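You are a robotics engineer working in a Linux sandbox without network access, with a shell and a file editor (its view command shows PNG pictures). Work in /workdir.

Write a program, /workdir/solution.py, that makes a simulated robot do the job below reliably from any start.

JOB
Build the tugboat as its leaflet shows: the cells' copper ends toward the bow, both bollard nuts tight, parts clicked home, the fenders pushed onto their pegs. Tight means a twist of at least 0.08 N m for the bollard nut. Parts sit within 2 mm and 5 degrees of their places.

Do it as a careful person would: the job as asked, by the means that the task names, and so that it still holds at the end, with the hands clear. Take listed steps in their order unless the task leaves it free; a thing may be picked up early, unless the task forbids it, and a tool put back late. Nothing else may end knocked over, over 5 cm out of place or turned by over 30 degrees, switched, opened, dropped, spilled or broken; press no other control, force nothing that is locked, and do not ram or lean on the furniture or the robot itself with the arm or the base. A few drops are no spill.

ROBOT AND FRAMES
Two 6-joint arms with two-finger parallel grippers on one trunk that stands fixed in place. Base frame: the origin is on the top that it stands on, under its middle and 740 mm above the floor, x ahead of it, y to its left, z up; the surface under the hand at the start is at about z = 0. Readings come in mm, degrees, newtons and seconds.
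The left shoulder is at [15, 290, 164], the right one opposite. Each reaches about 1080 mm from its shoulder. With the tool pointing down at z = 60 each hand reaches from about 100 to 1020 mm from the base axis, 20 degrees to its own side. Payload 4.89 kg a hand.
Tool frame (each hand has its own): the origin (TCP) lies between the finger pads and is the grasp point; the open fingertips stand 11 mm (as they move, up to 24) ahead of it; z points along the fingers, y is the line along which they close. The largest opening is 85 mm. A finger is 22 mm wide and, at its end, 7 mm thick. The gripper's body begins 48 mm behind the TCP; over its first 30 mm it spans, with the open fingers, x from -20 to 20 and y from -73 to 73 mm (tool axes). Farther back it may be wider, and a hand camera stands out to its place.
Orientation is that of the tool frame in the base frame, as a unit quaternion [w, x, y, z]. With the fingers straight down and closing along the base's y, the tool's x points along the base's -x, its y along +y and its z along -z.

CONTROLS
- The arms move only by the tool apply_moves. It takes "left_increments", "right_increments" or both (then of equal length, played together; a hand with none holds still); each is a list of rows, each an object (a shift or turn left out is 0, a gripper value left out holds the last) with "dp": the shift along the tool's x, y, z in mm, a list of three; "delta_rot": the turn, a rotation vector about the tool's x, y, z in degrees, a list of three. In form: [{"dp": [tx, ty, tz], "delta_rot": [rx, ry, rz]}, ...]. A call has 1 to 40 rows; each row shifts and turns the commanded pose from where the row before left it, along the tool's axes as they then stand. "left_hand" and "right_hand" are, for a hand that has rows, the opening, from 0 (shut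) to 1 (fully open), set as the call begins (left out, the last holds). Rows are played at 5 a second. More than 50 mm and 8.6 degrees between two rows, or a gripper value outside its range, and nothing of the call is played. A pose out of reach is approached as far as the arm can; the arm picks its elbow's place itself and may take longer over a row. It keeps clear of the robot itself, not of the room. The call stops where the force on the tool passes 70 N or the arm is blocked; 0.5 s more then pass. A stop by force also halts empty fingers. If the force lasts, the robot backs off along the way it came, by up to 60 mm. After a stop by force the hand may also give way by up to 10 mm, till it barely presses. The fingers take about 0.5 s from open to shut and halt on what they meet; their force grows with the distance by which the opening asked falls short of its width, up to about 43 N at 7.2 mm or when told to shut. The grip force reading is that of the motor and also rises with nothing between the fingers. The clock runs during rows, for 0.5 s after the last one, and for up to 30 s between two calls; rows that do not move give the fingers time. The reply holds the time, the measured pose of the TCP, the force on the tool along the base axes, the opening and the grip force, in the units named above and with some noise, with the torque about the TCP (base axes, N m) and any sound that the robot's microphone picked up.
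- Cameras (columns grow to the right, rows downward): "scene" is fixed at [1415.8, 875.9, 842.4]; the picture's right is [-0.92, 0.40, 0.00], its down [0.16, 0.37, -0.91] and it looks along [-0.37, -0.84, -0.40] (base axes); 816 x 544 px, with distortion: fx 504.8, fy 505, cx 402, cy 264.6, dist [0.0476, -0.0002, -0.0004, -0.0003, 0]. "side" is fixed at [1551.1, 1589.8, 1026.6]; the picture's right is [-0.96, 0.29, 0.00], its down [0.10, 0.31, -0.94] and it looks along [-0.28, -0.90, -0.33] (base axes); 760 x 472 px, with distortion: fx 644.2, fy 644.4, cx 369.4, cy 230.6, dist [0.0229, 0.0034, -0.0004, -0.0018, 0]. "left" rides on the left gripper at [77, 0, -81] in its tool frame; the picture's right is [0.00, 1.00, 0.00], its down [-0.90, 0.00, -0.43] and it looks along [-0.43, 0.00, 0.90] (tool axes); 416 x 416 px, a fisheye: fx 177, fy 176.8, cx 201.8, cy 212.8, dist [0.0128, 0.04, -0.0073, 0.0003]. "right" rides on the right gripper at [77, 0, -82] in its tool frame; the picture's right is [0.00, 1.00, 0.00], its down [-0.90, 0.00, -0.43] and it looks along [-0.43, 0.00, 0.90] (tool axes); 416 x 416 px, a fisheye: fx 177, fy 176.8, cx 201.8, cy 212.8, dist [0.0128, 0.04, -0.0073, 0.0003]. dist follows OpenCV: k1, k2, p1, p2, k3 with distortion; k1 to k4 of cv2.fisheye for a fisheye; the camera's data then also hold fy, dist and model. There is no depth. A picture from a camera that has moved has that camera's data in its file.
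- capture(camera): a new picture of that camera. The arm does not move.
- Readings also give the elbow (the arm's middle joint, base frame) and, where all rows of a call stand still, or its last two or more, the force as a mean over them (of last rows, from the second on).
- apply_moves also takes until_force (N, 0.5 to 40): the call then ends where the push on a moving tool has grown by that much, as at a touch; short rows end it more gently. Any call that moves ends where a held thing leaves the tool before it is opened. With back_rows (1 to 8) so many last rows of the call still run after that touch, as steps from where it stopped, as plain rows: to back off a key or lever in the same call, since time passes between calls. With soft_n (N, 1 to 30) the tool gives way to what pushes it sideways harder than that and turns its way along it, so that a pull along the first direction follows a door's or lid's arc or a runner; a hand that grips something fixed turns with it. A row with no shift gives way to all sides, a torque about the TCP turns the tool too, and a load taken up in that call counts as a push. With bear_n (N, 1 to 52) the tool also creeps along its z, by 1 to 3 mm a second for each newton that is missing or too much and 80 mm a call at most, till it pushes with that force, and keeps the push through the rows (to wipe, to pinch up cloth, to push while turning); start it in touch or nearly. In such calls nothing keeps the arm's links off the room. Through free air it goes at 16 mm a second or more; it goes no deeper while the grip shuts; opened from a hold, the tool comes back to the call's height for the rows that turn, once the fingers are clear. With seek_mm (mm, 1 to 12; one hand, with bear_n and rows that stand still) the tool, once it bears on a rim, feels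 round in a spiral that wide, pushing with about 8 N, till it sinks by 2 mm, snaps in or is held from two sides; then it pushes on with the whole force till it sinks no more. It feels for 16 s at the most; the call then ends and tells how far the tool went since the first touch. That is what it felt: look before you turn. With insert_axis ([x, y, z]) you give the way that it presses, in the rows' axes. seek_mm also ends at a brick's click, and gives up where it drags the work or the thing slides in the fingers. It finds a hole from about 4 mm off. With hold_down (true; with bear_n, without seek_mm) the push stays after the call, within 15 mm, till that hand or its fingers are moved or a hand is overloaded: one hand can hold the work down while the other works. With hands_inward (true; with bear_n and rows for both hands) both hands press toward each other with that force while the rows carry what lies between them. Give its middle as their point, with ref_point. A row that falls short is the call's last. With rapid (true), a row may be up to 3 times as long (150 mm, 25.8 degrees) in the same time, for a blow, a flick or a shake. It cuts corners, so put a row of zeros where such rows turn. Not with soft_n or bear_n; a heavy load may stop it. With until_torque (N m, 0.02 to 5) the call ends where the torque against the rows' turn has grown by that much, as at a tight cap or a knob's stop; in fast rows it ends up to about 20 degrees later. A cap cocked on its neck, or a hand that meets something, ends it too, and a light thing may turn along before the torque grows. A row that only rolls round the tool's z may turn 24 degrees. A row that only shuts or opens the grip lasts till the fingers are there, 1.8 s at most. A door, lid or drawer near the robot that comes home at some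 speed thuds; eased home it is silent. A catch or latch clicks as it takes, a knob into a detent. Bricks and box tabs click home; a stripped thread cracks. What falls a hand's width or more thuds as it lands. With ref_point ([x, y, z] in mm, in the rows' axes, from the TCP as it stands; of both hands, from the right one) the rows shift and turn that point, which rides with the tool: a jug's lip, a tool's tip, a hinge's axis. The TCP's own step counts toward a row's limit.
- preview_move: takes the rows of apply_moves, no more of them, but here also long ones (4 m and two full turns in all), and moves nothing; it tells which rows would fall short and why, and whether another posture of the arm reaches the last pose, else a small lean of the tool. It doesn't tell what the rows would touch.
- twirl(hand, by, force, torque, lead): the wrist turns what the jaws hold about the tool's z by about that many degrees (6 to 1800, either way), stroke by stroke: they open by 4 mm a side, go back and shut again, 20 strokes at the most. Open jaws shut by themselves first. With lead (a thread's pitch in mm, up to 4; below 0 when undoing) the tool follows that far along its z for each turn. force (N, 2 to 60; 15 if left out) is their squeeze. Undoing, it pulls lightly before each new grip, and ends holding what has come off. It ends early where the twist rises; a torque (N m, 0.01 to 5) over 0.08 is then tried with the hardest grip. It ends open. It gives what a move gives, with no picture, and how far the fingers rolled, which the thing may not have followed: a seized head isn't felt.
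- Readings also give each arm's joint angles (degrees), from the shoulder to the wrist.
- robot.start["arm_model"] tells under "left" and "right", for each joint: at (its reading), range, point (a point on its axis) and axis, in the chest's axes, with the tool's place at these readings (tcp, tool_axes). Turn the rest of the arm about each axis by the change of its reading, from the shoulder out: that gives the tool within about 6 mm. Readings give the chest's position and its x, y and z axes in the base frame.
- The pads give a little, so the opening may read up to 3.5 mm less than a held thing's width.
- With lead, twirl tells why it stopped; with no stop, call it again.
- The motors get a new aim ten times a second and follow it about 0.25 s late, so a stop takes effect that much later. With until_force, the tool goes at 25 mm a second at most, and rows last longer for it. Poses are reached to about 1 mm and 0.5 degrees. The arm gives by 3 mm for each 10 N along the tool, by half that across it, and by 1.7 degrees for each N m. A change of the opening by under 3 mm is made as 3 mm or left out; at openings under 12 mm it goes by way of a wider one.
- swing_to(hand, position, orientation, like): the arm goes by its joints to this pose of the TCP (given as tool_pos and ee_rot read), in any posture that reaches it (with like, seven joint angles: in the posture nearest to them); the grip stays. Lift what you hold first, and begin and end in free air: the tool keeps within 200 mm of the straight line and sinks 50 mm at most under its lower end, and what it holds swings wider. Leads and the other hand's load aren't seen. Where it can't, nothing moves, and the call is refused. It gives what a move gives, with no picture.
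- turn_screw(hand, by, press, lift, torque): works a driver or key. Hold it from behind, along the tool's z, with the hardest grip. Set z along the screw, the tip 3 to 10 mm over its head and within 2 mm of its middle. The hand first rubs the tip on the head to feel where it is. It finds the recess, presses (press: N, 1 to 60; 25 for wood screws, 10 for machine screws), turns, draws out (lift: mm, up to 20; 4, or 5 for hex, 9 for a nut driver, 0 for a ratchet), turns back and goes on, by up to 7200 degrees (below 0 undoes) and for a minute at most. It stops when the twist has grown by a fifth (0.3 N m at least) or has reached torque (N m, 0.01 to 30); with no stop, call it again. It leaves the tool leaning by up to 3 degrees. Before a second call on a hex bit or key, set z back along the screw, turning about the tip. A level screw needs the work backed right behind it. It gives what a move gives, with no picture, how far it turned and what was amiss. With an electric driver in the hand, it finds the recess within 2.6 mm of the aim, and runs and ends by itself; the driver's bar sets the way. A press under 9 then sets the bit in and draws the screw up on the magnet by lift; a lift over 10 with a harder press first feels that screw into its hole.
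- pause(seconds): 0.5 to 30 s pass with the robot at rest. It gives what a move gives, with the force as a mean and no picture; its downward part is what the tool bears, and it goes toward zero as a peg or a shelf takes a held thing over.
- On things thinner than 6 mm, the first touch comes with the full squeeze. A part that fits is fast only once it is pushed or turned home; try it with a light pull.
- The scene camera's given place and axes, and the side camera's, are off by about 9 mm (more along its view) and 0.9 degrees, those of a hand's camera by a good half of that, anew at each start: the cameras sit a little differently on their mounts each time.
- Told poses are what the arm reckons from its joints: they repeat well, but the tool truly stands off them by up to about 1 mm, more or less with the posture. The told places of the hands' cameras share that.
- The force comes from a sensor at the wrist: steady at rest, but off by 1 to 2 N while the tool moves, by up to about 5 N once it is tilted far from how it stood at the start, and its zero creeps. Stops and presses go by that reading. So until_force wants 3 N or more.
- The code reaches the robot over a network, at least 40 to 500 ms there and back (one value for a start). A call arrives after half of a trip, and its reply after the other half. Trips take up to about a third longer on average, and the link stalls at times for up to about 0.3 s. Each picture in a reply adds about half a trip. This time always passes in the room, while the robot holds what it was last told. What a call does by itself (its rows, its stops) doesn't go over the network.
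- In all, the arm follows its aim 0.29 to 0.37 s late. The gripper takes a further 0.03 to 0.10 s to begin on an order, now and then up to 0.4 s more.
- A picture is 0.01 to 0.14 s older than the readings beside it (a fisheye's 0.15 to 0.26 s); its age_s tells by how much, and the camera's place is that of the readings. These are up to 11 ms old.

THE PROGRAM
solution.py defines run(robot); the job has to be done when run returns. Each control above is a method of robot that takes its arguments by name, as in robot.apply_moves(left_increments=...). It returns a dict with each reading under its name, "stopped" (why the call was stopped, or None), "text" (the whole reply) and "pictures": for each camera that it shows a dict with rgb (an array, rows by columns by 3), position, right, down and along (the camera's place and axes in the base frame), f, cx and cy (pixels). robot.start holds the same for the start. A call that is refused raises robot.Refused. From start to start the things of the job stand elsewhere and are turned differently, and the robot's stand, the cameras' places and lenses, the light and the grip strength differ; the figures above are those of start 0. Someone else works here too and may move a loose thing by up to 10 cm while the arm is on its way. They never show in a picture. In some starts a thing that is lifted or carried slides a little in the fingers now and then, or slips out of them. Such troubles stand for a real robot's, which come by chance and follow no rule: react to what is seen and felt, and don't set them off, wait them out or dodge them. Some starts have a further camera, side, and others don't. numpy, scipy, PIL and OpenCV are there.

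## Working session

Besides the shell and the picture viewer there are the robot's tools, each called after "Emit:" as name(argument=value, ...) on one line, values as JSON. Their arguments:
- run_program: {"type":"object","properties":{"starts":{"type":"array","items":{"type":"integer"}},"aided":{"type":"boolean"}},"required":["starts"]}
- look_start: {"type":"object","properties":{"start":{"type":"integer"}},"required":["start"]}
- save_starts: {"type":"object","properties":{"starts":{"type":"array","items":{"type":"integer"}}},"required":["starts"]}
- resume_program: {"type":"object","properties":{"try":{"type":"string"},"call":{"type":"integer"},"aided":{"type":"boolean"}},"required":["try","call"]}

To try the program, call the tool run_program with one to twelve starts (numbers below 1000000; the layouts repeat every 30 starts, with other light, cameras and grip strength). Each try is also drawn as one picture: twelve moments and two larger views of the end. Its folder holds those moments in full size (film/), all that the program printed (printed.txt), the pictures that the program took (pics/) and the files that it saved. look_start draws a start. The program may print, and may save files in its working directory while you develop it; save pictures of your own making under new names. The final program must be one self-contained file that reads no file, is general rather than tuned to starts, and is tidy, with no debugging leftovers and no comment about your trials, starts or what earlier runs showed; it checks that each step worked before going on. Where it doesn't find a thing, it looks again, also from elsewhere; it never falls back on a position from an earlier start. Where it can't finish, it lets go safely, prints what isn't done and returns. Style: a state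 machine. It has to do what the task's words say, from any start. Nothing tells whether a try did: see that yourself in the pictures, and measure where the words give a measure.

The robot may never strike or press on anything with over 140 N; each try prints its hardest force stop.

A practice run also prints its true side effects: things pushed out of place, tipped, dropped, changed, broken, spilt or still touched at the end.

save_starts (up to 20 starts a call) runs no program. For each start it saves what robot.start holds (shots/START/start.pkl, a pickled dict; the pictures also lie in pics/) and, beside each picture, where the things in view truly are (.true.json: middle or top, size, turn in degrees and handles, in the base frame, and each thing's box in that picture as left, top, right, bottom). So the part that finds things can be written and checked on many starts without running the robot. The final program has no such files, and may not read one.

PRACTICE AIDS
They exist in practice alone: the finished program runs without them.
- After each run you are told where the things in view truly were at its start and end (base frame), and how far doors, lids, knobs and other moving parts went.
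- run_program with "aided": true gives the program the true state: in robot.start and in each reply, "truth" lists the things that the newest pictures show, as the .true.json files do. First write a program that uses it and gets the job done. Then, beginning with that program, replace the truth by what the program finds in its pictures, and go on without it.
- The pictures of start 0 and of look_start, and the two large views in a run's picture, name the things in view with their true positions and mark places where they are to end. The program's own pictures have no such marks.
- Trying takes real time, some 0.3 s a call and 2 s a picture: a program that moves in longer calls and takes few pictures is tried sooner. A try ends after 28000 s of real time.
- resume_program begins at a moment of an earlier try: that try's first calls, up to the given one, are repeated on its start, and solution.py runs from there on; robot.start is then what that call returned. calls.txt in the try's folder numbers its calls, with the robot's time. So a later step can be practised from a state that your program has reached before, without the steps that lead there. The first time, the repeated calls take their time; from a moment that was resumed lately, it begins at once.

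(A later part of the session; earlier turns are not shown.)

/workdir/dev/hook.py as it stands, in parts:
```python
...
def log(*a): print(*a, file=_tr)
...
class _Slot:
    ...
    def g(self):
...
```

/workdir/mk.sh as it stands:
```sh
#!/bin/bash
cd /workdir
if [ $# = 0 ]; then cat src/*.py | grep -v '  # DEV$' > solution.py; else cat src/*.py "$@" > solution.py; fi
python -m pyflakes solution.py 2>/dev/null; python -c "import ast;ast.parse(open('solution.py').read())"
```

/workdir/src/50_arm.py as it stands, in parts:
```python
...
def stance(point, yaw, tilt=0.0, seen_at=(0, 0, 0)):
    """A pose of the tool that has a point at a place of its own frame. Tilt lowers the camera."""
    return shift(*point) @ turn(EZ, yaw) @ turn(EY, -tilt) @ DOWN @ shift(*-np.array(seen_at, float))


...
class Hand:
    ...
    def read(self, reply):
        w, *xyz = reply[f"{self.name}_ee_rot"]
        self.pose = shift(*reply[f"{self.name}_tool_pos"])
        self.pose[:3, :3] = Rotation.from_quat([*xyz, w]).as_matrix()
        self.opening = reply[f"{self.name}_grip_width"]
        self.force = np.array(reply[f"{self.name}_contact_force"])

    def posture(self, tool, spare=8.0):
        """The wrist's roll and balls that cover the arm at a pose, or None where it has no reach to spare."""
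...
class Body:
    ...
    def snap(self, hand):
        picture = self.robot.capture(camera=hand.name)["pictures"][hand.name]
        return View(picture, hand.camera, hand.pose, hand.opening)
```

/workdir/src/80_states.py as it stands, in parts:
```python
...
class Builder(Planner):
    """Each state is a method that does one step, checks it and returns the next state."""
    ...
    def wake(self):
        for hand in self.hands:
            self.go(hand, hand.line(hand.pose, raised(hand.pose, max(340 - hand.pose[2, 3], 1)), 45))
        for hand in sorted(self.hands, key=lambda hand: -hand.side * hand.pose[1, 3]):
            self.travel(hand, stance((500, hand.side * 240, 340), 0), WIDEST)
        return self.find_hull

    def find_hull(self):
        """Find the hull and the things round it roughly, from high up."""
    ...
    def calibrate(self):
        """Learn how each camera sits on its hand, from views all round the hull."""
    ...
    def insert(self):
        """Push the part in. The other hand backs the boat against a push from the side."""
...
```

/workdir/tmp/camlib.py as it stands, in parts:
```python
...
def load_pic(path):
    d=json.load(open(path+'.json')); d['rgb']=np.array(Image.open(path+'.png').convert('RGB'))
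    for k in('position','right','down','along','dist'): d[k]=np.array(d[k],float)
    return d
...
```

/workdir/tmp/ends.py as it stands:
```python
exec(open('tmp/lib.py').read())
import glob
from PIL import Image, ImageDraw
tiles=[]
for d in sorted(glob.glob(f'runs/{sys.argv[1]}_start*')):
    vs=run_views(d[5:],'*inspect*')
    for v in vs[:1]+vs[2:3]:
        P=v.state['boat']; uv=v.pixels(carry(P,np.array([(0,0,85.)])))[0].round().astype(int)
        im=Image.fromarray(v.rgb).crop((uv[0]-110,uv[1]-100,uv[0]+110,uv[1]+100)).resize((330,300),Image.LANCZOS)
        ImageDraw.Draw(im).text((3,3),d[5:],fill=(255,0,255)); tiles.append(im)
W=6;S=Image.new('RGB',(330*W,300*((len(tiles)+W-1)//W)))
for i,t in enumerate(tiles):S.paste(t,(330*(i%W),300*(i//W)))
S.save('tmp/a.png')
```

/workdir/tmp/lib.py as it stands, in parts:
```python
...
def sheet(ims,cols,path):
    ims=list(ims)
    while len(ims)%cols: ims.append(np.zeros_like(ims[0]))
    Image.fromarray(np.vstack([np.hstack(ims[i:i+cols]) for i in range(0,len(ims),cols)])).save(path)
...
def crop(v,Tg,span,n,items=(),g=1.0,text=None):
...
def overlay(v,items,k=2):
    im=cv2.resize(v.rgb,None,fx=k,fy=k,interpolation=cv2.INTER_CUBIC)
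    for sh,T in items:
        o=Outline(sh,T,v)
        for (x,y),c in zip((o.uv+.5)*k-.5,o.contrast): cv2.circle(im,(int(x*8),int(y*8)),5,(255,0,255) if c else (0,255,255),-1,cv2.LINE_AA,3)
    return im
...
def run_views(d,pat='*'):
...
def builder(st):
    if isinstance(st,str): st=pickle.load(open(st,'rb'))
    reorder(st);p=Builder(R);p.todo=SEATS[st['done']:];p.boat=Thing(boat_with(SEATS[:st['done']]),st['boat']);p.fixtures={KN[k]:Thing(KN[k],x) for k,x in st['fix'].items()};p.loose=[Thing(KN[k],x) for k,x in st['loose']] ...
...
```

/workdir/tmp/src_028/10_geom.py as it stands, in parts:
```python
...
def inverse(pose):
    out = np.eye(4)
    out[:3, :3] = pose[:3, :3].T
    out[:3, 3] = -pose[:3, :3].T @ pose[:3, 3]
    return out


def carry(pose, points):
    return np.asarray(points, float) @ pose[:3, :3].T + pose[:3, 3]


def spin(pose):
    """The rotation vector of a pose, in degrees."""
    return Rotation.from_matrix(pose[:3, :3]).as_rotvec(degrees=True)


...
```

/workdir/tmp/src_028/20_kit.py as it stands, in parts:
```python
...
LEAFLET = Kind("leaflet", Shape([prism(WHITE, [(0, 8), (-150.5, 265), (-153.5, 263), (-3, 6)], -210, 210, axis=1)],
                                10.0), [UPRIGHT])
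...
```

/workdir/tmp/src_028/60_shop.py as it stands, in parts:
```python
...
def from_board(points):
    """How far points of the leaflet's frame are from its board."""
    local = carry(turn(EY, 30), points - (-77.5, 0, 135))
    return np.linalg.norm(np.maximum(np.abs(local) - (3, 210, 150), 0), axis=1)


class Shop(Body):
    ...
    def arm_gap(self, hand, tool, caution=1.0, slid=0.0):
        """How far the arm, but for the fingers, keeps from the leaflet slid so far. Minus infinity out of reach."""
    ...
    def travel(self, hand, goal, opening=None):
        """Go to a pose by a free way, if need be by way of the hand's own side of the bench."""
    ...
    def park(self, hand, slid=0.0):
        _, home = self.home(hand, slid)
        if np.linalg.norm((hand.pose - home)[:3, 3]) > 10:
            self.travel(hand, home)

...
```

View /workdir/tmp/a.png

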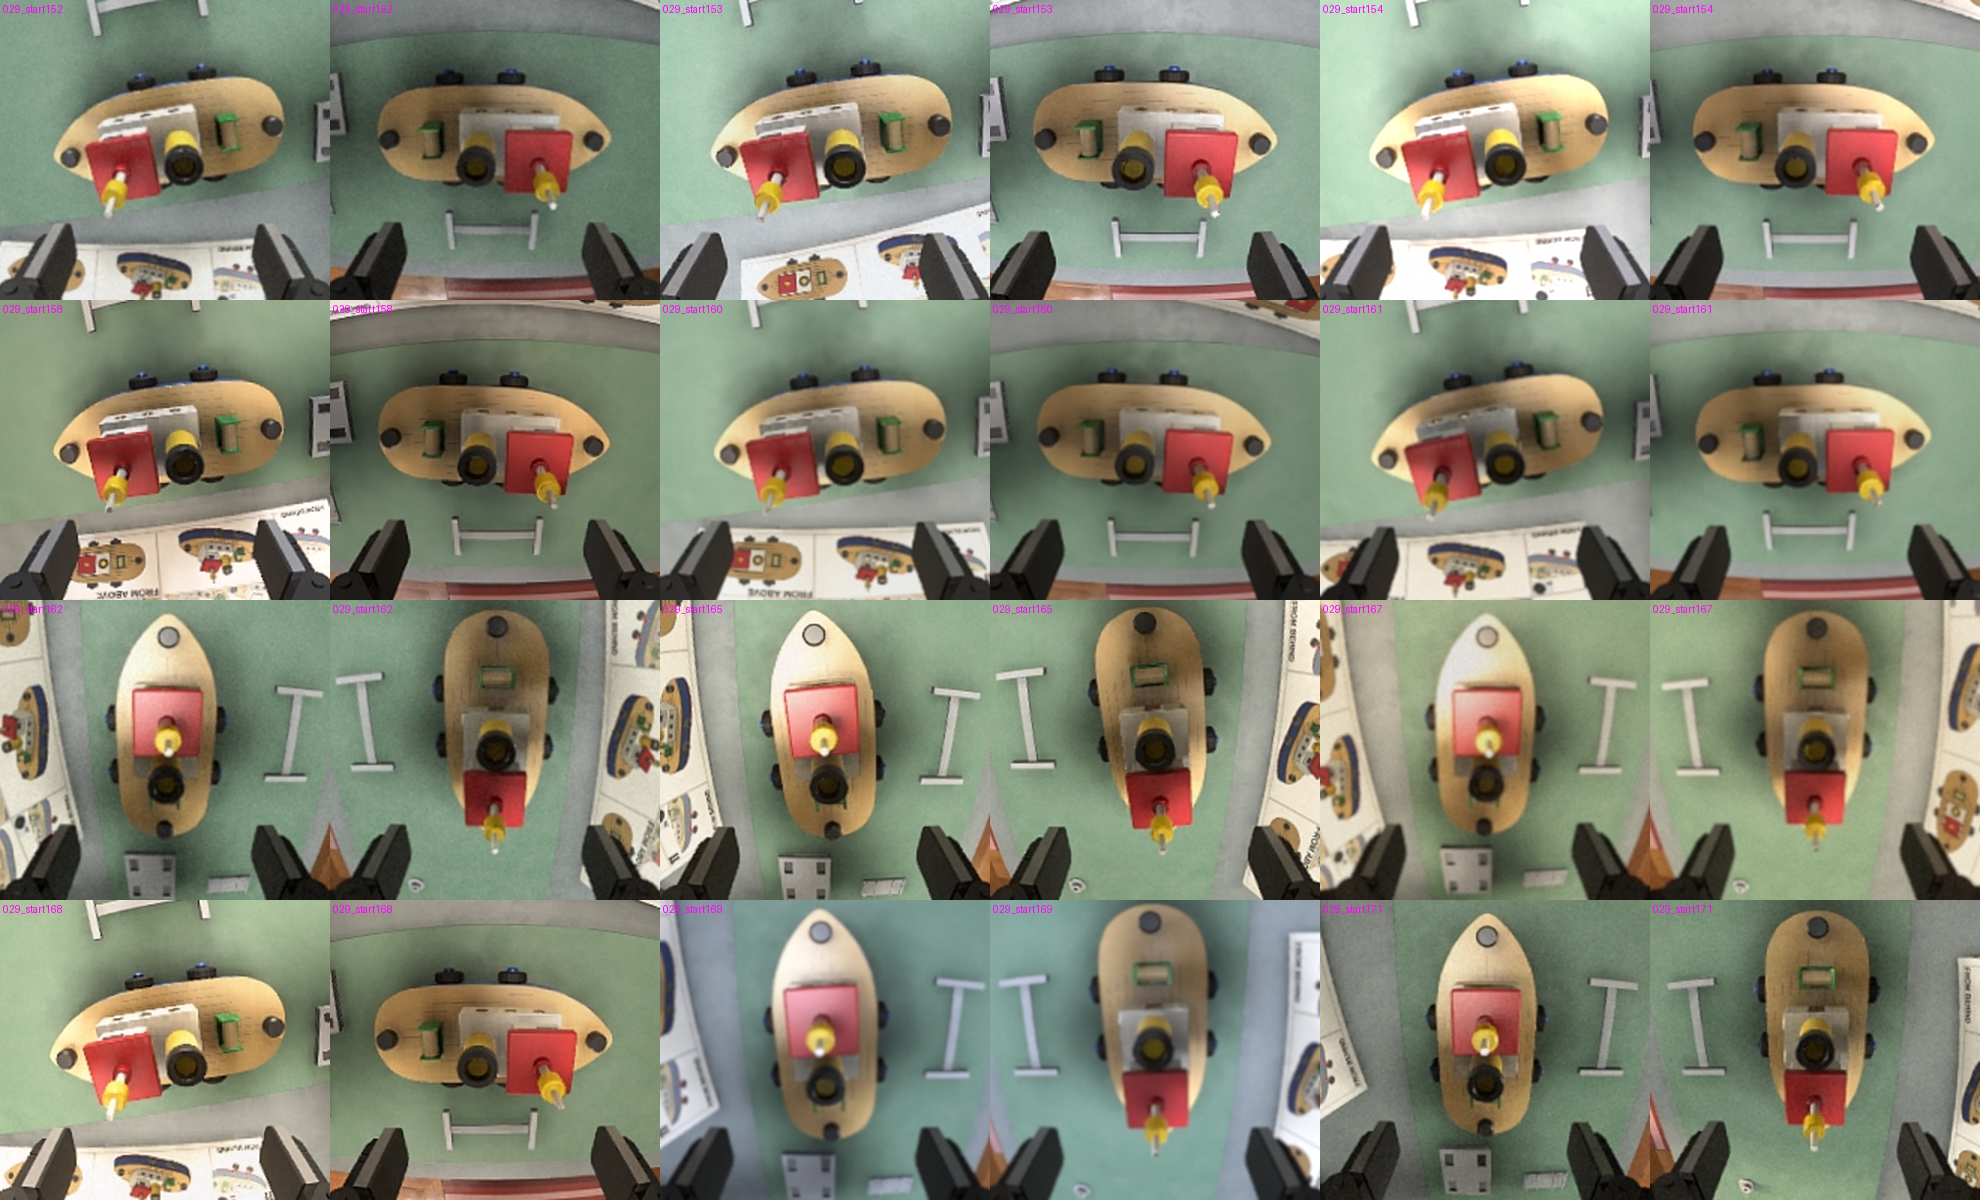

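```bash
cd /workdir
cp -r src tmp/src_029; grep -h -o "'heard': '[^']*'" runs/02[2-9]_start*/trace.txt | sort | uniq -c | sort -rn; for f in runs/02[2-9]_start*/trace.txt; do awk -v f=$f '/^==/{s=$0} /pop/{print f" | "s" | "$0}' $f; done | cut -c6-230
```

```text
    497 'heard': 'snap'
     14 'heard': 'thud'
      2 'heard': 'snap, pop'
      2 'heard': 'pop'
      1 'heard': 'thud, thud'
025_start52/trace.txt | == 15 forward starboard fender call 911 t2002 |     ease r err [-0.1  0.1  6.1] F[2.  1.2 8.4] w0.0 row 3 (left hand): the force on the tool passed its limit at 70 N (the readings are from after the st
027_start68/trace.txt | == 3 winch call 332 t727 |     feel3.5 l at [560.4  85.3  79.6] F[-1.6  2.4  5.1] w30.0 row 2 (left hand): TOUCH {'heard': 'pop'}
028_start147/trace.txt | == 5 roof call 591 t1312 |     bear50.0 l err [-0.6 -1.   0.1] F[-7.7  4.6 47.9] w48.0  {'heard': 'snap, pop'}
029_start154/trace.txt | == 14 mast call 852 t2035 |     bear30.0 l err [ 0.6 -1.  -0.1] F[-3.  -0.7 26.1] w13.7  {'heard': 'snap, pop'}
```

```bash
cd /workdir && head -22 runs/029_start154/trace.txt | cut -c1-200; grep -h "leaflet \[" runs/029_start154/trace.txt; grep -l LEANT runs/02[2-9]_start*/trace.txt; grep -h LEANT runs/02[2-9]_start*/trace.txt | cut -c1-200
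```

```text
  wake>find_hull v0 cpu0 
  find_hull>calibrate v0 cpu11 
  calibrate>survey v4 cpu12 leaflet [ 312.7 -143.4] -7.5
   LEANT ['the right upper arm leant on something, up to 4 N '] 105.6 [479.6, 499.0, 303.0] [420.1, -428.5, 170.2]
    go l at [479.6 499.  303. ] F[-0.3 -0.3  0.1] w85.1  {'the right upper arm leant on something, up to 4 N': ''}
  survey>choose v18 cpu35 
== 0 forward slug call 73 t130
  examine TROUBLE Trouble('there is no room to look') t163 v33
  recover>choose v33 cpu0 
== 0 forward slug call 74 t163
    feel4.0 r at [ 214.4 -371.3  136.1] F[-0.5 -1.3 -0.1] w0.0  
    feel25 r at [ 234.8 -222.1  137.1] F[-0.7 -2.   0.3] w0.0  
  make_room>choose v33 cpu1 leaflet [321.2 -10.8] -6.1
== 0 forward slug call 83 t189
  examine>pick v35 cpu3 slug [ 628.4 -333.9   20. ] up [0.0, -0.0, 1.0] dtrue [-0.4 -2.1 -0. ] tilt 0
    feel6 r at [ 628.4 -334.7   43.3] F[-0.7  0.6 -0.4] w31.9  
    grip 0 -> w20.1 at [ 628.4 -334.9   43.2] F[-0.6  0.5 -0.3]
  pick>route v38 cpu1 r tilt 0 yaw 97 load [-0.6  0.  23.2] ry [  -0. -180.   -0.]
  align>insert v39 cpu3 r tilt 0 yaw -73 load [-0.6  0.  23.2] slip 0.26/0.12 [0.1 0.  2.5] [-0.  -1.7 -0. ] boat [ 457.6 -107.7] 89.8 dtrue [-0.8  0.3  0.6]
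    feel4.0 r err [-0.1 -0.4  8.2] F[-0.8 -0.7 -0.7] w20.1 row 3 (right hand): TOUCH 
    bear5 r err [ 0.5 -0.3  0.4] F[-0.9 -0.6  4. ] w20.1  
    bear50.0 r err [ 0.9 -1.6 -1. ] F[-10.4  -6.1  53.4] w20.1  
  calibrate>survey v4 cpu12 leaflet [ 312.7 -143.4] -7.5
  make_room>choose v33 cpu1 leaflet [321.2 -10.8] -6.1
  put_leaflet_back>None v284 cpu1 leaflet [ 296.9 -138.8] -6.1
runs/022_start32/trace.txt
runs/022_start45/trace.txt
runs/027_start64/trace.txt
runs/027_start68/trace.txt
runs/027_start71/trace.txt
runs/029_start154/trace.txt
   LEANT ['the left upper arm leant on something, up to 13 N '] 149.8 [550.4, -419.7, 82.1] [520.7, -311.2, 540.3]
   LEANT ['the left upper arm leant on something, up to 16 N '] 152.2 [551.3, -419.7, 120.9] [520.6, -311.4, 540.3]
   LEANT ['the left upper arm leant on something, up to 5 N '] 1684.5 [516.9, 309.2, 540.9] [199.9, -202.4, 136.8]
   LEANT ['the left upper arm leant on something, up to 5 N '] 1912.6 [521.1, 309.1, 538.5] [199.0, -201.2, 136.6]
   LEANT ['the right upper arm leant on something, up to 6 N '] 103.4 [481.0, 500.5, 298.5] [419.4, -432.5, 169.2]
   LEANT ['the right upper arm leant on something, up to 6 N '] 1483.7 [480.5, 501.2, 299.1] [421.2, -429.7, 106.0]
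   LEANT ['the left forearm leant on something, up to 19 N '] 460.8 [574.7, 326.2, 76.3] [518.3, -309.2, 540.1]
   LEANT ['the left forearm leant on something, up to 10 N '] 462.9 [574.5, 326.8, 116.1] [518.2, -309.2, 540.1]
   LEANT ['the left forearm leant on something, up to 24 N '] 499.4 [583.8, 332.2, 55.3] [518.2, -309.3, 540.1]
   LEANT ['the right upper arm leant on something, up to 4 N '] 105.6 [479.6, 499.0, 303.0] [420.1, -428.5, 170.2]
```

```bash
cd /workdir && cat tmp/lib.py | head -60; cat > tmp/t20.py <<'EOF'
exec(open('tmp/lib.py').read())
for d,pat,pos in (('029_start154','02[0-9]*',None),('027_start64','02[0-9]*',None)):
    vs=run_views(d,pat)
    for v in vs:
        p=builder(v.state); h=p.right if '_r_' in v.name else p.left
        po=h.posture(v.tool); c,r=po[1][:,:3],po[1][:,3]
        L=p.fixtures[LEAFLET].pose; g=from_board(carry(inverse(L),c))-r; k=g[:-1].argmin()
        print(d,v.name,v.tool[:3,3].round(),'gap',g[k].round(1),'ball',k,c[k].round(),'in leaflet',carry(inverse(L),c[k]).round(),'L',L[:2,3].round(),round(spin(L)[2],1))
EOF
export OMP_NUM_THREADS=1; timeout 300 python tmp/t20.py; grep "leaflet \[" runs/027_start64/trace.txt runs/022_start34/trace.txt
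```

```text
import sys,pickle,glob,os,time
SRC=sorted(glob.glob('/workdir/src/*.py'))
exec(compile(''.join(open(f).read() for f in SRC),'solution','exec'))
from PIL import Image
np.set_printoptions(suppress=True,precision=2,linewidth=160)
def sheet(ims,cols,path):
    ims=list(ims)
    while len(ims)%cols: ims.append(np.zeros_like(ims[0]))
    Image.fromarray(np.vstack([np.hstack(ims[i:i+cols]) for i in range(0,len(ims),cols)])).save(path)
def load(pat,cam):
    V=[]
    for f in sorted(glob.glob(pat)):
        p=pickle.load(open(f,'rb'));T=shift(*p['tool'][0]);T[:3,:3]=p['tool'][1]
        v=View(p,cam,T,p['width']);v.name=f;v.truth=p.get('truth');V.append(v)
    return V
def crop(v,Tg,span,n,items=(),g=1.0,text=None):
    Tg=np.array(Tg,float);a=unit(Tg-v.eye);r=v.pose[:3,0]-a*(a@v.pose[:3,0])
    r=unit(r);d=np.cross(a,r);s=span/n
    jj,ii=np.meshgrid(np.arange(n)-n/2,np.arange(n)-n/2)
    uv=v.pixels(Tg+jj[...,None]*r*s+ii[...,None]*d*s).astype(np.float32)
    im=cv2.remap(v.rgb,uv,None,cv2.INTER_CUBIC);im=(255*(im/255)**g).astype(np.uint8).copy()
    for sh,T in items:
        o=Outline(sh,T,v);W=o.points-v.eye
        W=W*((np.linalg.norm(Tg-v.eye))/(W@a))[:,None]+v.eye-Tg
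        for (x,y),c in zip(np.column_stack([W@r,W@d])/s+n/2,o.contrast):
            if abs(x)<3000 and abs(y)<3000: cv2.circle(im,(int(x*8),int(y*8)),7,(255,0,255) if c else (0,255,255),-1,cv2.LINE_AA,3)
    if text: cv2.putText(im,text,(2,12),0,0.42,(255,255,0),1,cv2.LINE_AA)
    return im
def overlay(v,items,k=2):
    im=cv2.resize(v.rgb,None,fx=k,fy=k,interpolation=cv2.INTER_CUBIC)
    for sh,T in items:
        o=Outline(sh,T,v)
        for (x,y),c in zip((o.uv+.5)*k-.5,o.contrast): cv2.circle(im,(int(x*8),int(y*8)),5,(255,0,255) if c else (0,255,255),-1,cv2.LINE_AA,3)
    return im
def named(truth,n): return [t for t in truth if n in t['name']]
def run_views(d,pat='*'):
    fs=sorted(glob.glob(f'runs/{d}/v*.pkl'));cam={}
    for h in 'lr':
        g=[f for f in fs if os.path.basename(f)[5]==h]
        if g: st=pickle.load(open(g[-1],'rb'))['state'];cam[h]=Camera(st['mount'],st['cast'])
    V=[]
    for f in sorted(glob.glob(f'runs/{d}/v{pat}.pkl')):
        v=load(f,cam[os.path.basename(f)[5]])[0];v.state=pickle.load(open(f,'rb'))['state'];v.name=os.path.basename(f)[:-4];V.append(v)
    return V
KN={k.name:k for k in [k for g in ALIKE for k in g]+[WORKMAT,BENCHTOP,LEAFLET]}
class R: start=pickle.load(open('/workdir/shots/0/start.pkl','rb'))
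def reorder(st):
    if 'order' in st: SEATS.sort(key=lambda s:st['order'].index(s.name))
def builder(st):
    if isinstance(st,str): st=pickle.load(open(st,'rb'))
    reorder(st);p=Builder(R);p.todo=SEATS[st['done']:];p.boat=Thing(boat_with(SEATS[:st['done']]),st['boat']);p.fixtures={KN[k]:Thing(KN[k],x) for k,x in st['fix'].items()};p.loose=[Thing(KN[k],x) for k,x in st['loose']];p.fitted=st.get('fitted');return p
def which(p,h,T):
    po=h.posture(T)
    if po is None: return 'no posture'
    b=po[1];g=from_board(carry(inverse(p.fixtures[LEAFLET].pose),b[:,:3]))-b[:,3];k=g.argmin()
    return f'roll {po[0]:.0f} gap {g[k]:.0f} ball {k} {b[k].round()} armgap {p.arm_gap(h,T,0.1):.0f}'
029_start154 v020_r_survey [ 670. -158.  169.] gap 14.0 ball 9 [  68. -269.  300.] in leaflet [-226. -156.  300.] L [ 313. -143.] -7.5
029_start154 v021_r_survey [ 546. -298.  140.] gap 24.2 ball 7 [  47. -282.  263.] in leaflet [-245. -172.  263.] L [ 313. -143.] -7.5
029_start154 v022_r_survey [ 472. -327.  129.] gap 14.4 ball 7 [  57. -282.  264.] in leaflet [-235. -171.  264.] L [ 313. -143.] -7.5
029_start154 v023_r_survey [ 420. -428.  170.] gap 16.4 ball 6 [  61. -279.  233.] in leaflet [-232. -167.  233.] L [ 313. -143.] -7.5
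029_start154 v024_l_survey [471. -10. 131.] gap 141.6 ball 46 [396. -10. 233.] in leaflet [ 65. 143. 233.] L [ 313. -143.] -7.5
029_start154 v025_l_survey [597.  -9. 130.] gap 140.0 ball 12 [ 98. 245. 358.] in leaflet [-264.  357.  358.] L [ 313. -143.] -7.5
029_start154 v026_l_survey [722. -10. 129.] gap 94.2 ball 13 [167. 224. 342.] in leaflet [-192.  345.  342.] L [ 313. -143.] -7.5
029_start154 v027_l_survey [722. 130. 130.] gap 125.9 ball 11 [140. 260. 328.] in leaflet [-223.  377.  328.] L [ 313. -143.] -7.5
029_start154 v028_l_survey [597. 131. 131.] gap 155.4 ball 10 [ 83. 270. 327.] in leaflet [-281.  380.  327.] L [ 313. -143.] -7.5
029_start154 v029_l_survey [472. 131. 129.] gap 142.5 ball 46 [397. 130. 232.] in leaflet [ 48. 282. 232.] L [ 313. -143.] -7.5
027_start64 v020_r_survey [ 670. -162.  170.] gap 12.8 ball 9 [  69. -269.  301.] in leaflet [-225. -154.  301.] L [ 311. -145.] -7.3
027_start64 v021_r_survey [ 545. -302.  140.] gap 22.4 ball 7 [  48. -282.  263.] in leaflet [-243. -169.  263.] L [ 311. -145.] -7.3
027_start64 v022_r_survey [ 471. -331.  128.] gap 12.5 ball 7 [  58. -282.  264.] in leaflet [-234. -168.  264.] L [ 311. -145.] -7.3
027_start64 v023_r_survey [ 419. -432.  169.] gap 13.1 ball 6 [  64. -279.  233.] in leaflet [-228. -164.  233.] L [ 311. -145.] -7.3
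027_start64 v024_l_survey [470. -13. 128.] gap 141.5 ball 46 [396. -13. 230.] in leaflet [ 67. 142. 230.] L [ 311. -145.] -7.3
027_start64 v025_l_survey [597. -13. 130.] gap 139.0 ball 12 [ 98. 244. 357.] in leaflet [-261.  359.  357.] L [ 311. -145.] -7.3
027_start64 v026_l_survey [720. -13. 130.] gap 96.4 ball 13 [166. 224. 343.] in leaflet [-191.  347.  343.] L [ 311. -145.] -7.3
027_start64 v027_l_survey [721. 126. 130.] gap 126.9 ball 11 [140. 259. 328.] in leaflet [-221.  380.  328.] L [ 311. -145.] -7.3
027_start64 v028_l_survey [596. 127. 130.] gap 156.4 ball 10 [ 82. 270. 327.] in leaflet [-280.  383.  327.] L [ 311. -145.] -7.3
027_start64 v029_l_survey [471. 126. 130.] gap 143.0 ball 46 [396. 126. 233.] in leaflet [ 50. 280. 233.] L [ 311. -145.] -7.3
runs/027_start64/trace.txt:  calibrate>survey v4 cpu12 leaflet [ 310.9 -145.1] -7.3
runs/027_start64/trace.txt:  make_room>choose v34 cpu1 leaflet [322.6 -15.8] -5.8
runs/027_start64/trace.txt:  put_leaflet_back>None v307 cpu0 leaflet [ 298.  -142.6] -6.3
runs/022_start34/trace.txt:  calibrate>survey v4 cpu10 leaflet [ 312.  -144.5] -7.4
runs/022_start34/trace.txt:  make_room>choose v83 cpu0 leaflet [323.   -3.7] -6.0
runs/022_start34/trace.txt:  put_leaflet_back>None v263 cpu1 leaflet [ 296.4 -141.6] -6.4
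```

```bash
cd /workdir && python -c "
from PIL import Image
import glob
fs=sorted(glob.glob('runs/029_start154/film/*'));print(fs)
a=Image.open(fs[0]);print(a.size)
W,H=a.size
ims=[Image.open(f).crop((int(W*.55),int(H*.25),W,int(H*.95))).resize((int(W*.45*2),int(H*.7*2)),Image.LANCZOS) for f in (fs[2],fs[8])]
S=Image.new('RGB',(ims[0].width*2,ims[0].height))
for i,m in enumerate(ims):S.paste(m,(i*m.width,0))
S.save('tmp/a.png')"; cat > tmp/t21.py <<'EOF'
exec(open('tmp/lib.py').read())
v=run_views('029_start154','023*')[0];p=builder(v.state);h=p.right
po=h.posture(v.tool);c,r=po[1][:,:3],po[1][:,3];L=p.fixtures[LEAFLET].pose
for k in range(12):print(k,carry(inverse(L),c[k]).round(),r[k],(from_board(carry(inverse(L),c))-r)[k].round())
EOF
python tmp/t21.py
```

```text
['runs/029_start154/film/00_0s.png', 'runs/029_start154/film/01_67s.png', 'runs/029_start154/film/02_128s.png', 'runs/029_start154/film/03_256s.png', 'runs/029_start154/film/04_399s.png', 'runs/029_start154/film/05_608s.png', 'runs/029_start154/film/06_850s.png', 'runs/029_start154/film/07_1175s.png', 'runs/029_start154/film/08_1449s.png', 'runs/029_start154/film/09_1786s.png', 'runs/029_start154/film/10_2204s.png', 'runs/029_start154/film/11_2636s.png']
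(640, 400)
0 [-207. -214.  164.] 66.0 29.0
1 [-204. -182.  164.] 66.0 26.0
2 [-202. -150.  164.] 66.0 24.0
3 [-203. -170.  164.] 66.0 26.0
4 [-213. -169.  187.] 66.0 22.0
5 [-222. -168.  210.] 66.0 19.0
6 [-232. -167.  233.] 66.0 16.0
7 [-241. -167.  256.] 66.0 20.0
8 [-251. -166.  280.] 66.0 31.0
9 [-260. -165.  303.] 66.0 46.0
10 [-270. -164.  326.] 66.0 64.0
11 [-279. -163.  349.] 66.0 85.0
```

View /workdir/tmp/a.png

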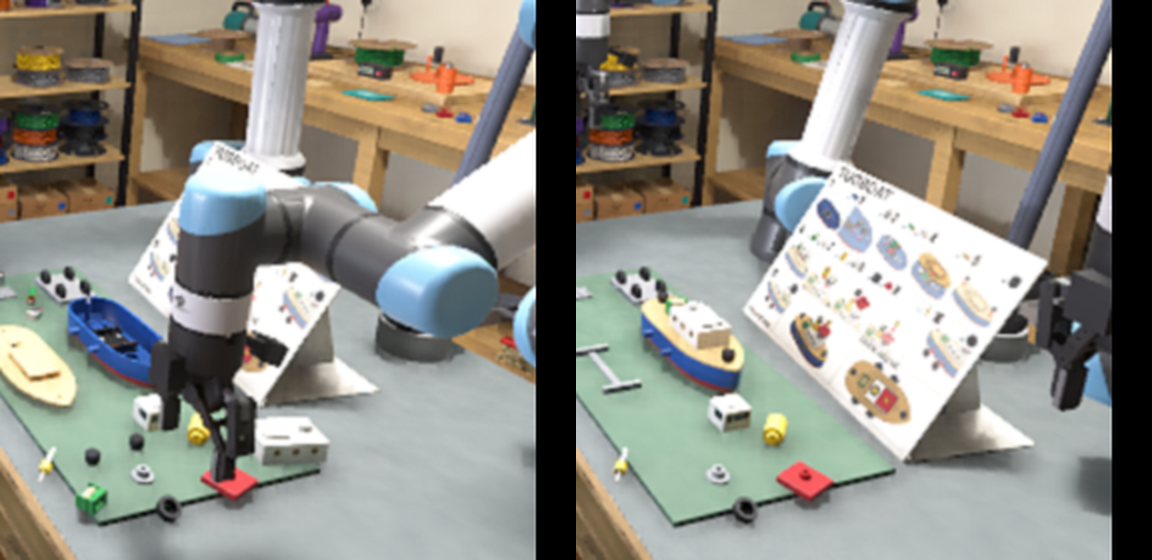

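```bash
cd /workdir && ls shots | head -40; ls shots/4/pics; cat tmp/camlib.py | head -40; python - <<'EOF'
from PIL import Image
import glob
ims=[]
for s in (4,5,9,13,15,25):
    for c in ('scene','side'):
        f=f'shots/{s}/pics/000_{c}.png'
        try: print(f,Image.open(f).size)
        except Exception as e: pass
EOF
```

```text
0
1
10
11
12
13
14
15
16
17
18
19
2
20
21
22
23
24
25
26
27
28
29
3
4
5
6
7
8
9
000_left.json
000_left.png
000_left.true.json
000_right.json
000_right.png
000_right.true.json
000_scene.json
000_scene.png
000_scene.true.json
000_side.json
000_side.png
000_side.true.json
import numpy as np, cv2, json
from PIL import Image
def load_pic(path):
    d=json.load(open(path+'.json')); d['rgb']=np.array(Image.open(path+'.png').convert('RGB'))
    for k in('position','right','down','along','dist'): d[k]=np.array(d[k],float)
    return d
def project(p,P):
    P=np.asarray(P,float)
    R=np.stack([p['right'],p['down'],p['along']])
    c=(P-p['position'])@R.T
    k=p['dist']
    if p['model']=='fisheye':
        r=np.hypot(c[...,0],c[...,1]); th=np.arctan2(r,c[...,2]); t2=th*th
        td=th*(1+t2*(k[0]+t2*(k[1]+t2*(k[2]+t2*k[3]))))
        s=td/np.maximum(r,1e-9)
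        return np.stack([p['f']*c[...,0]*s+p['cx'],p['fy']*c[...,1]*s+p['cy']],-1)
    x=c[...,0]/c[...,2];y=c[...,1]/c[...,2];r2=x*x+y*y
    g=1+r2*(k[0]+r2*(k[1]+r2*k[4]))
    return np.stack([p['f']*(x*g+2*k[2]*x*y+k[3]*(r2+2*x*x))+p['cx'],p['fy']*(y*g+k[2]*(r2+2*y*y)+2*k[3]*x*y)+p['cy']],-1)
def ray(p,uv):
    uv=np.asarray(uv,float)
    x=(uv[...,0]-p['cx'])/p['f'];y=(uv[...,1]-p['cy'])/p['fy'];k=p['dist']
    if p['model']=='fisheye':
        td=np.hypot(x,y);th=td.copy()
        for i in range(12):
            t2=th*th
            f=th*(1+t2*(k[0]+t2*(k[1]+t2*(k[2]+t2*k[3]))))-td
            df=1+t2*(3*k[0]+t2*(5*k[1]+t2*(7*k[2]+t2*9*k[3])))
            th=th-f/df
        s=np.sin(th)/np.maximum(td,1e-9)
        c=np.stack([x*s,y*s,np.cos(th)],-1)
    else:
        a,b=x.copy(),y.copy()
        for i in range(10):
            r2=a*a+b*b;g=1+r2*(k[0]+r2*(k[1]+r2*k[4]))
            a,b=(x-2*k[2]*a*b-k[3]*(r2+2*a*a))/g,(y-k[2]*(r2+2*b*b)-2*k[3]*a*b)/g
        c=np.stack([a,b,np.ones_like(a)],-1);c/=np.linalg.norm(c,axis=-1,keepdims=True)
    return c@np.stack([p['right'],p['down'],p['along']])
def hit(p,uv,z):
    r=ray(p,uv);t=(z-p['position'][2])/r[...,2]
shots/4/pics/000_scene.png (816, 544)
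shots/4/pics/000_side.png (760, 472)
shots/5/pics/000_scene.png (816, 544)
shots/5/pics/000_side.png (760, 472)
shots/9/pics/000_scene.png (816, 544)
shots/9/pics/000_side.png (760, 472)
shots/13/pics/000_scene.png (816, 544)
shots/13/pics/000_side.png (760, 472)
shots/15/pics/000_scene.png (816, 544)
shots/15/pics/000_side.png (760, 472)
shots/25/pics/000_scene.png (816, 544)
shots/25/pics/000_side.png (760, 472)
```

```bash
cd /workdir && cat > tmp/t22.py <<'EOF'
import sys;sys.path.insert(0,'tmp')
from camlib import *
import glob,pickle
tiles=[]
for s in range(30):
    for c in ('scene','side'):
        try:p=load_pic(f'shots/{s}/pics/000_{c}')
        except Exception: continue
        pos=p['position']; d=pos-np.array([230,0,100]); 
        print(s,c,pos.round(),'az',round(np.degrees(np.arctan2(d[1],d[0]))),'dist',round(np.linalg.norm(d)),'f',round(p['f']))
EOF
python tmp/t22.py | awk '{a=$(NF-4); if (a<0) a=-a; if (a>60) print}' | head -30
```

```text
27 side [1074. 1648. 1057.] az 63 dist 2084 f 644
```

```bash
cd /workdir && cat > dev/e11.py <<'EOF'

def run(robot):
    b = Builder(robot)
    b.wake(); b.find_hull(); b.calibrate()
    L = b.fixtures[LEAFLET].pose; h = b.left
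    b.park(b.right)
    _state[0] = 'prop'
    for x, y, z, yaw, tilt in ((-40, 330, 200, -90, -30), (-120, 340, 160, -90, -35), (-120, 340, 160, 90, 50), (-170, 330, 200, -90, -30), (-60, 320, 120, -90, -40), (-60, 320, 120, 90, 55), (-150, 320, 120, 90, 55)):
        T = L @ stance((x, y, z), yaw, tilt)
        log(x, y, z, yaw, tilt, b.arm_gap(h, T))
        if b.arm_gap(h, T) > 15:
            try: b.travel(h, T); b.snap(h)
            except Trouble as e: log(e)
EOF
./mk.sh dev/hook.py dev/e11.py
```

```text
(no output)
```

Emit:
run_program(starts=[154], aided=true)

```text
start 154: the program ran to its end; ended at 96 s after 45 calls; force stops 0; side effects: none; picture: runs/030_start154/film.png
truly, at the start (base frame, mm): ballast slug middle [534.0, -405.0, 20.0], turned -154.0 degrees; ballast slug middle [628.0, -336.0, 20.0], turned -172.0 degrees; tugboat deck middle [610.0, -110.0, 26.0], turned 90.0 degrees; tire fender middle [459.0, -366.0, 27.0], turned 90.0 degrees; tire fender middle [459.0, -306.0, 27.0], turned 90.0 degrees; tire fender middle [411.0, -366.0, 27.0], turned 90.0 degrees; tire fender middle [411.0, -306.0, 27.0], turned 90.0 degrees; boat motor middle [526.0, -263.0, 17.0], turned 34.0 degrees; green cell middle [616.0, -422.0, 16.0], turned 48.0 degrees; green cell middle [505.0, -325.0, 16.0], turned 62.0 degrees; bollard nut middle [630.0, 114.0, 18.0], turned -102.0 degrees; bollard nut middle [561.0, 105.0, 18.0], turned 135.0 degrees; tugboat cabin middle [386.0, 167.0, 29.0], turned -13.0 degrees; tow winch middle [670.0, 182.0, 19.0], turned -62.0 degrees; wheelhouse middle [508.0, 62.0, 26.0], turned 90.0 degrees; smokestack middle [473.0, 113.0, 22.0], turned -44.0 degrees
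truly, at the end (base frame, mm): ballast slug middle [534.0, -405.0, 20.0], turned -154.0 degrees; ballast slug middle [628.0, -336.0, 20.0], turned -172.0 degrees; tugboat deck middle [610.0, -110.0, 26.0], turned 90.0 degrees; tire fender middle [459.0, -366.0, 27.0], turned 90.0 degrees; tire fender middle [459.0, -306.0, 27.0], turned 90.0 degrees; tire fender middle [411.0, -366.0, 27.0], turned 90.0 degrees; tire fender middle [411.0, -306.0, 27.0], turned 90.0 degrees; boat motor middle [526.0, -263.0, 17.0], turned 34.0 degrees; green cell middle [616.0, -422.0, 16.0], turned 48.0 degrees; green cell middle [505.0, -325.0, 16.0], turned 62.0 degrees; bollard nut middle [630.0, 114.0, 18.0], turned -102.0 degrees; bollard nut middle [561.0, 105.0, 18.0], turned 135.0 degrees; tugboat cabin middle [386.0, 167.0, 29.0], turned -13.0 degrees; tow winch middle [670.0, 182.0, 19.0], turned -62.0 degrees; wheelhouse middle [508.0, 62.0, 26.0], turned 90.0 degrees; smokestack middle [473.0, 113.0, 22.0], turned -44.0 degrees
```

```bash
cd /workdir && cat runs/030_start154/trace.txt; cat > tmp/t23.py <<'EOF'
exec(open('tmp/lib.py').read())
vs=run_views('030_start154','*prop*');ims=[]
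for v in vs:
    L=v.state['fix']['leaflet'];ims.append(overlay(v,[(LEAFLET.shape,L)]));print(v.name,carry(inverse(L),v.eye).round())
sheet(ims[:4],2,'tmp/a.png')
EOF
python tmp/t23.py
```

```text
  wake>find_hull v0 cpu0 
  find_hull>calibrate v0 cpu9 
  calibrate>survey v4 cpu12 leaflet [ 312.2 -143.1] -7.5
-40 330 200 -90 -30 65.89991392937931
-120 340 160 -90 -35 12.935819116766623
-120 340 160 90 50 -16.217374986174477
-170 330 200 -90 -30 11.503986076926644
-60 320 120 -90 -40 6.667720617450684
-60 320 120 90 55 -24.81035884070625
-150 320 120 90 55 -47.0
v018_l_prop [-37. 351. 310.]
```

View /workdir/tmp/a.png

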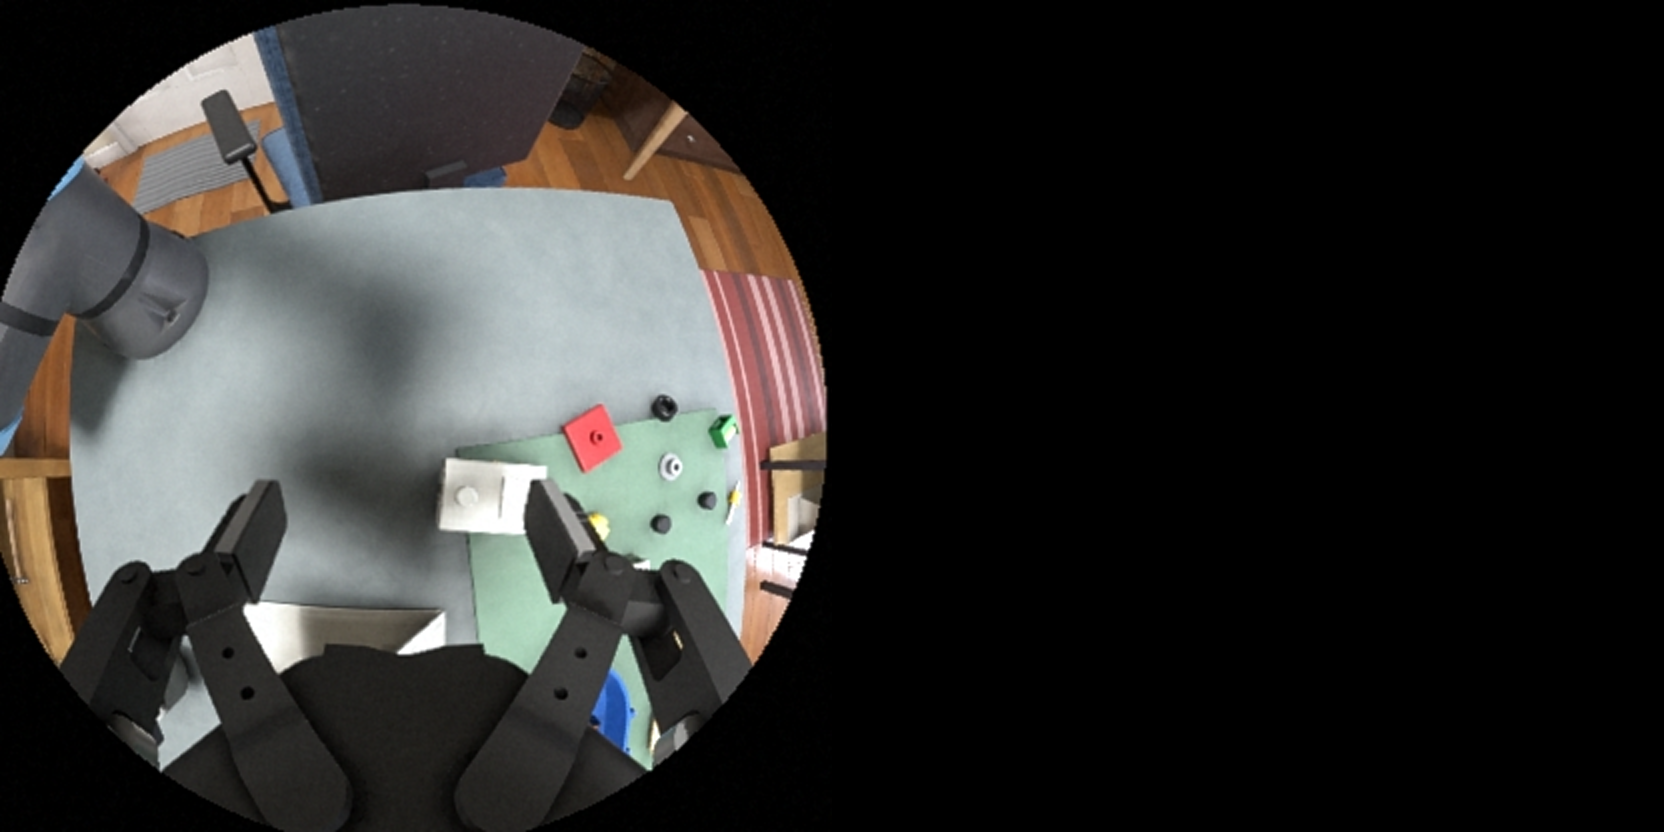

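```bash
cd /workdir && python - <<'EOF'
import re
s=open('dev/e11.py').read()
s=re.sub(r'in \(\(-40.*\):\n', 'in ((-40, 400, 160, 90, -30), (-80, 420, 130, 90, -35), (-40, 380, 120, 90, -20), (-100, 440, 120, 90, -20), (-20, 380, 90, 90, -35), (-60, 440, 60, 90, -40), (-120, 480, 120, 90, -30), (0, 400, 90, 60, -30)):\n', s)
open('dev/e11.py','w').write(s)
EOF
./mk.sh dev/hook.py dev/e11.py
```

```text
(no output)
```

Emit:
run_program(starts=[154], aided=true)

```text
start 154: the program ran to its end; ended at 107 s after 54 calls; force stops 0; side effects: none; picture: runs/031_start154/film.png
truly, at the start (base frame, mm): ballast slug middle [534.0, -405.0, 20.0], turned -154.0 degrees; ballast slug middle [628.0, -336.0, 20.0], turned -172.0 degrees; tugboat deck middle [610.0, -110.0, 26.0], turned 90.0 degrees; tire fender middle [459.0, -366.0, 27.0], turned 90.0 degrees; tire fender middle [459.0, -306.0, 27.0], turned 90.0 degrees; tire fender middle [411.0, -366.0, 27.0], turned 90.0 degrees; tire fender middle [411.0, -306.0, 27.0], turned 90.0 degrees; boat motor middle [526.0, -263.0, 17.0], turned 34.0 degrees; green cell middle [616.0, -422.0, 16.0], turned 48.0 degrees; green cell middle [505.0, -325.0, 16.0], turned 62.0 degrees; bollard nut middle [630.0, 114.0, 18.0], turned -102.0 degrees; bollard nut middle [561.0, 105.0, 18.0], turned 135.0 degrees; tugboat cabin middle [386.0, 167.0, 29.0], turned -13.0 degrees; tow winch middle [670.0, 182.0, 19.0], turned -62.0 degrees; wheelhouse middle [508.0, 62.0, 26.0], turned 90.0 degrees; smokestack middle [473.0, 113.0, 22.0], turned -44.0 degrees
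truly, at the end (base frame, mm): ballast slug middle [534.0, -405.0, 20.0], turned -154.0 degrees; ballast slug middle [628.0, -336.0, 20.0], turned -172.0 degrees; tugboat deck middle [610.0, -110.0, 26.0], turned 90.0 degrees; tire fender middle [459.0, -366.0, 27.0], turned 90.0 degrees; tire fender middle [459.0, -306.0, 27.0], turned 90.0 degrees; tire fender middle [411.0, -366.0, 27.0], turned 90.0 degrees; tire fender middle [411.0, -306.0, 27.0], turned 90.0 degrees; boat motor middle [526.0, -263.0, 17.0], turned 34.0 degrees; green cell middle [616.0, -422.0, 16.0], turned 48.0 degrees; green cell middle [505.0, -325.0, 16.0], turned 62.0 degrees; bollard nut middle [630.0, 114.0, 18.0], turned -102.0 degrees; bollard nut middle [561.0, 105.0, 18.0], turned 135.0 degrees; tugboat cabin middle [386.0, 167.0, 29.0], turned -13.0 degrees; tow winch middle [670.0, 182.0, 19.0], turned -62.0 degrees; wheelhouse middle [508.0, 62.0, 26.0], turned 90.0 degrees; smokestack middle [473.0, 113.0, 22.0], turned -44.0 degrees
```

```bash
cd /workdir && cat runs/031_start154/trace.txt; sed -i 's/030_start154/031_start154/' tmp/t23.py; python tmp/t23.py
```

```text
  wake>find_hull v0 cpu0 
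  find_hull>calibrate v0 cpu10 
  calibrate>survey v4 cpu12 leaflet [ 312.8 -143.4] -7.3
-40 400 160 90 -30 154.05545320181483
-80 420 130 90 -35 -inf
-40 380 120 90 -20 129.827135330192
-100 440 120 90 -20 -inf
-20 380 90 90 -35 154.9060624756128
-60 440 60 90 -40 149.64306651731408
-120 480 120 90 -30 -inf
0 400 90 60 -30 160.30676117729897
v018_l_prop [-41. 379. 269.]
v019_l_prop [-41. 340. 225.]
v020_l_prop [-20. 368. 201.]
v021_l_prop [-60. 438. 172.]
v022_l_prop [-11. 382. 200.]
```

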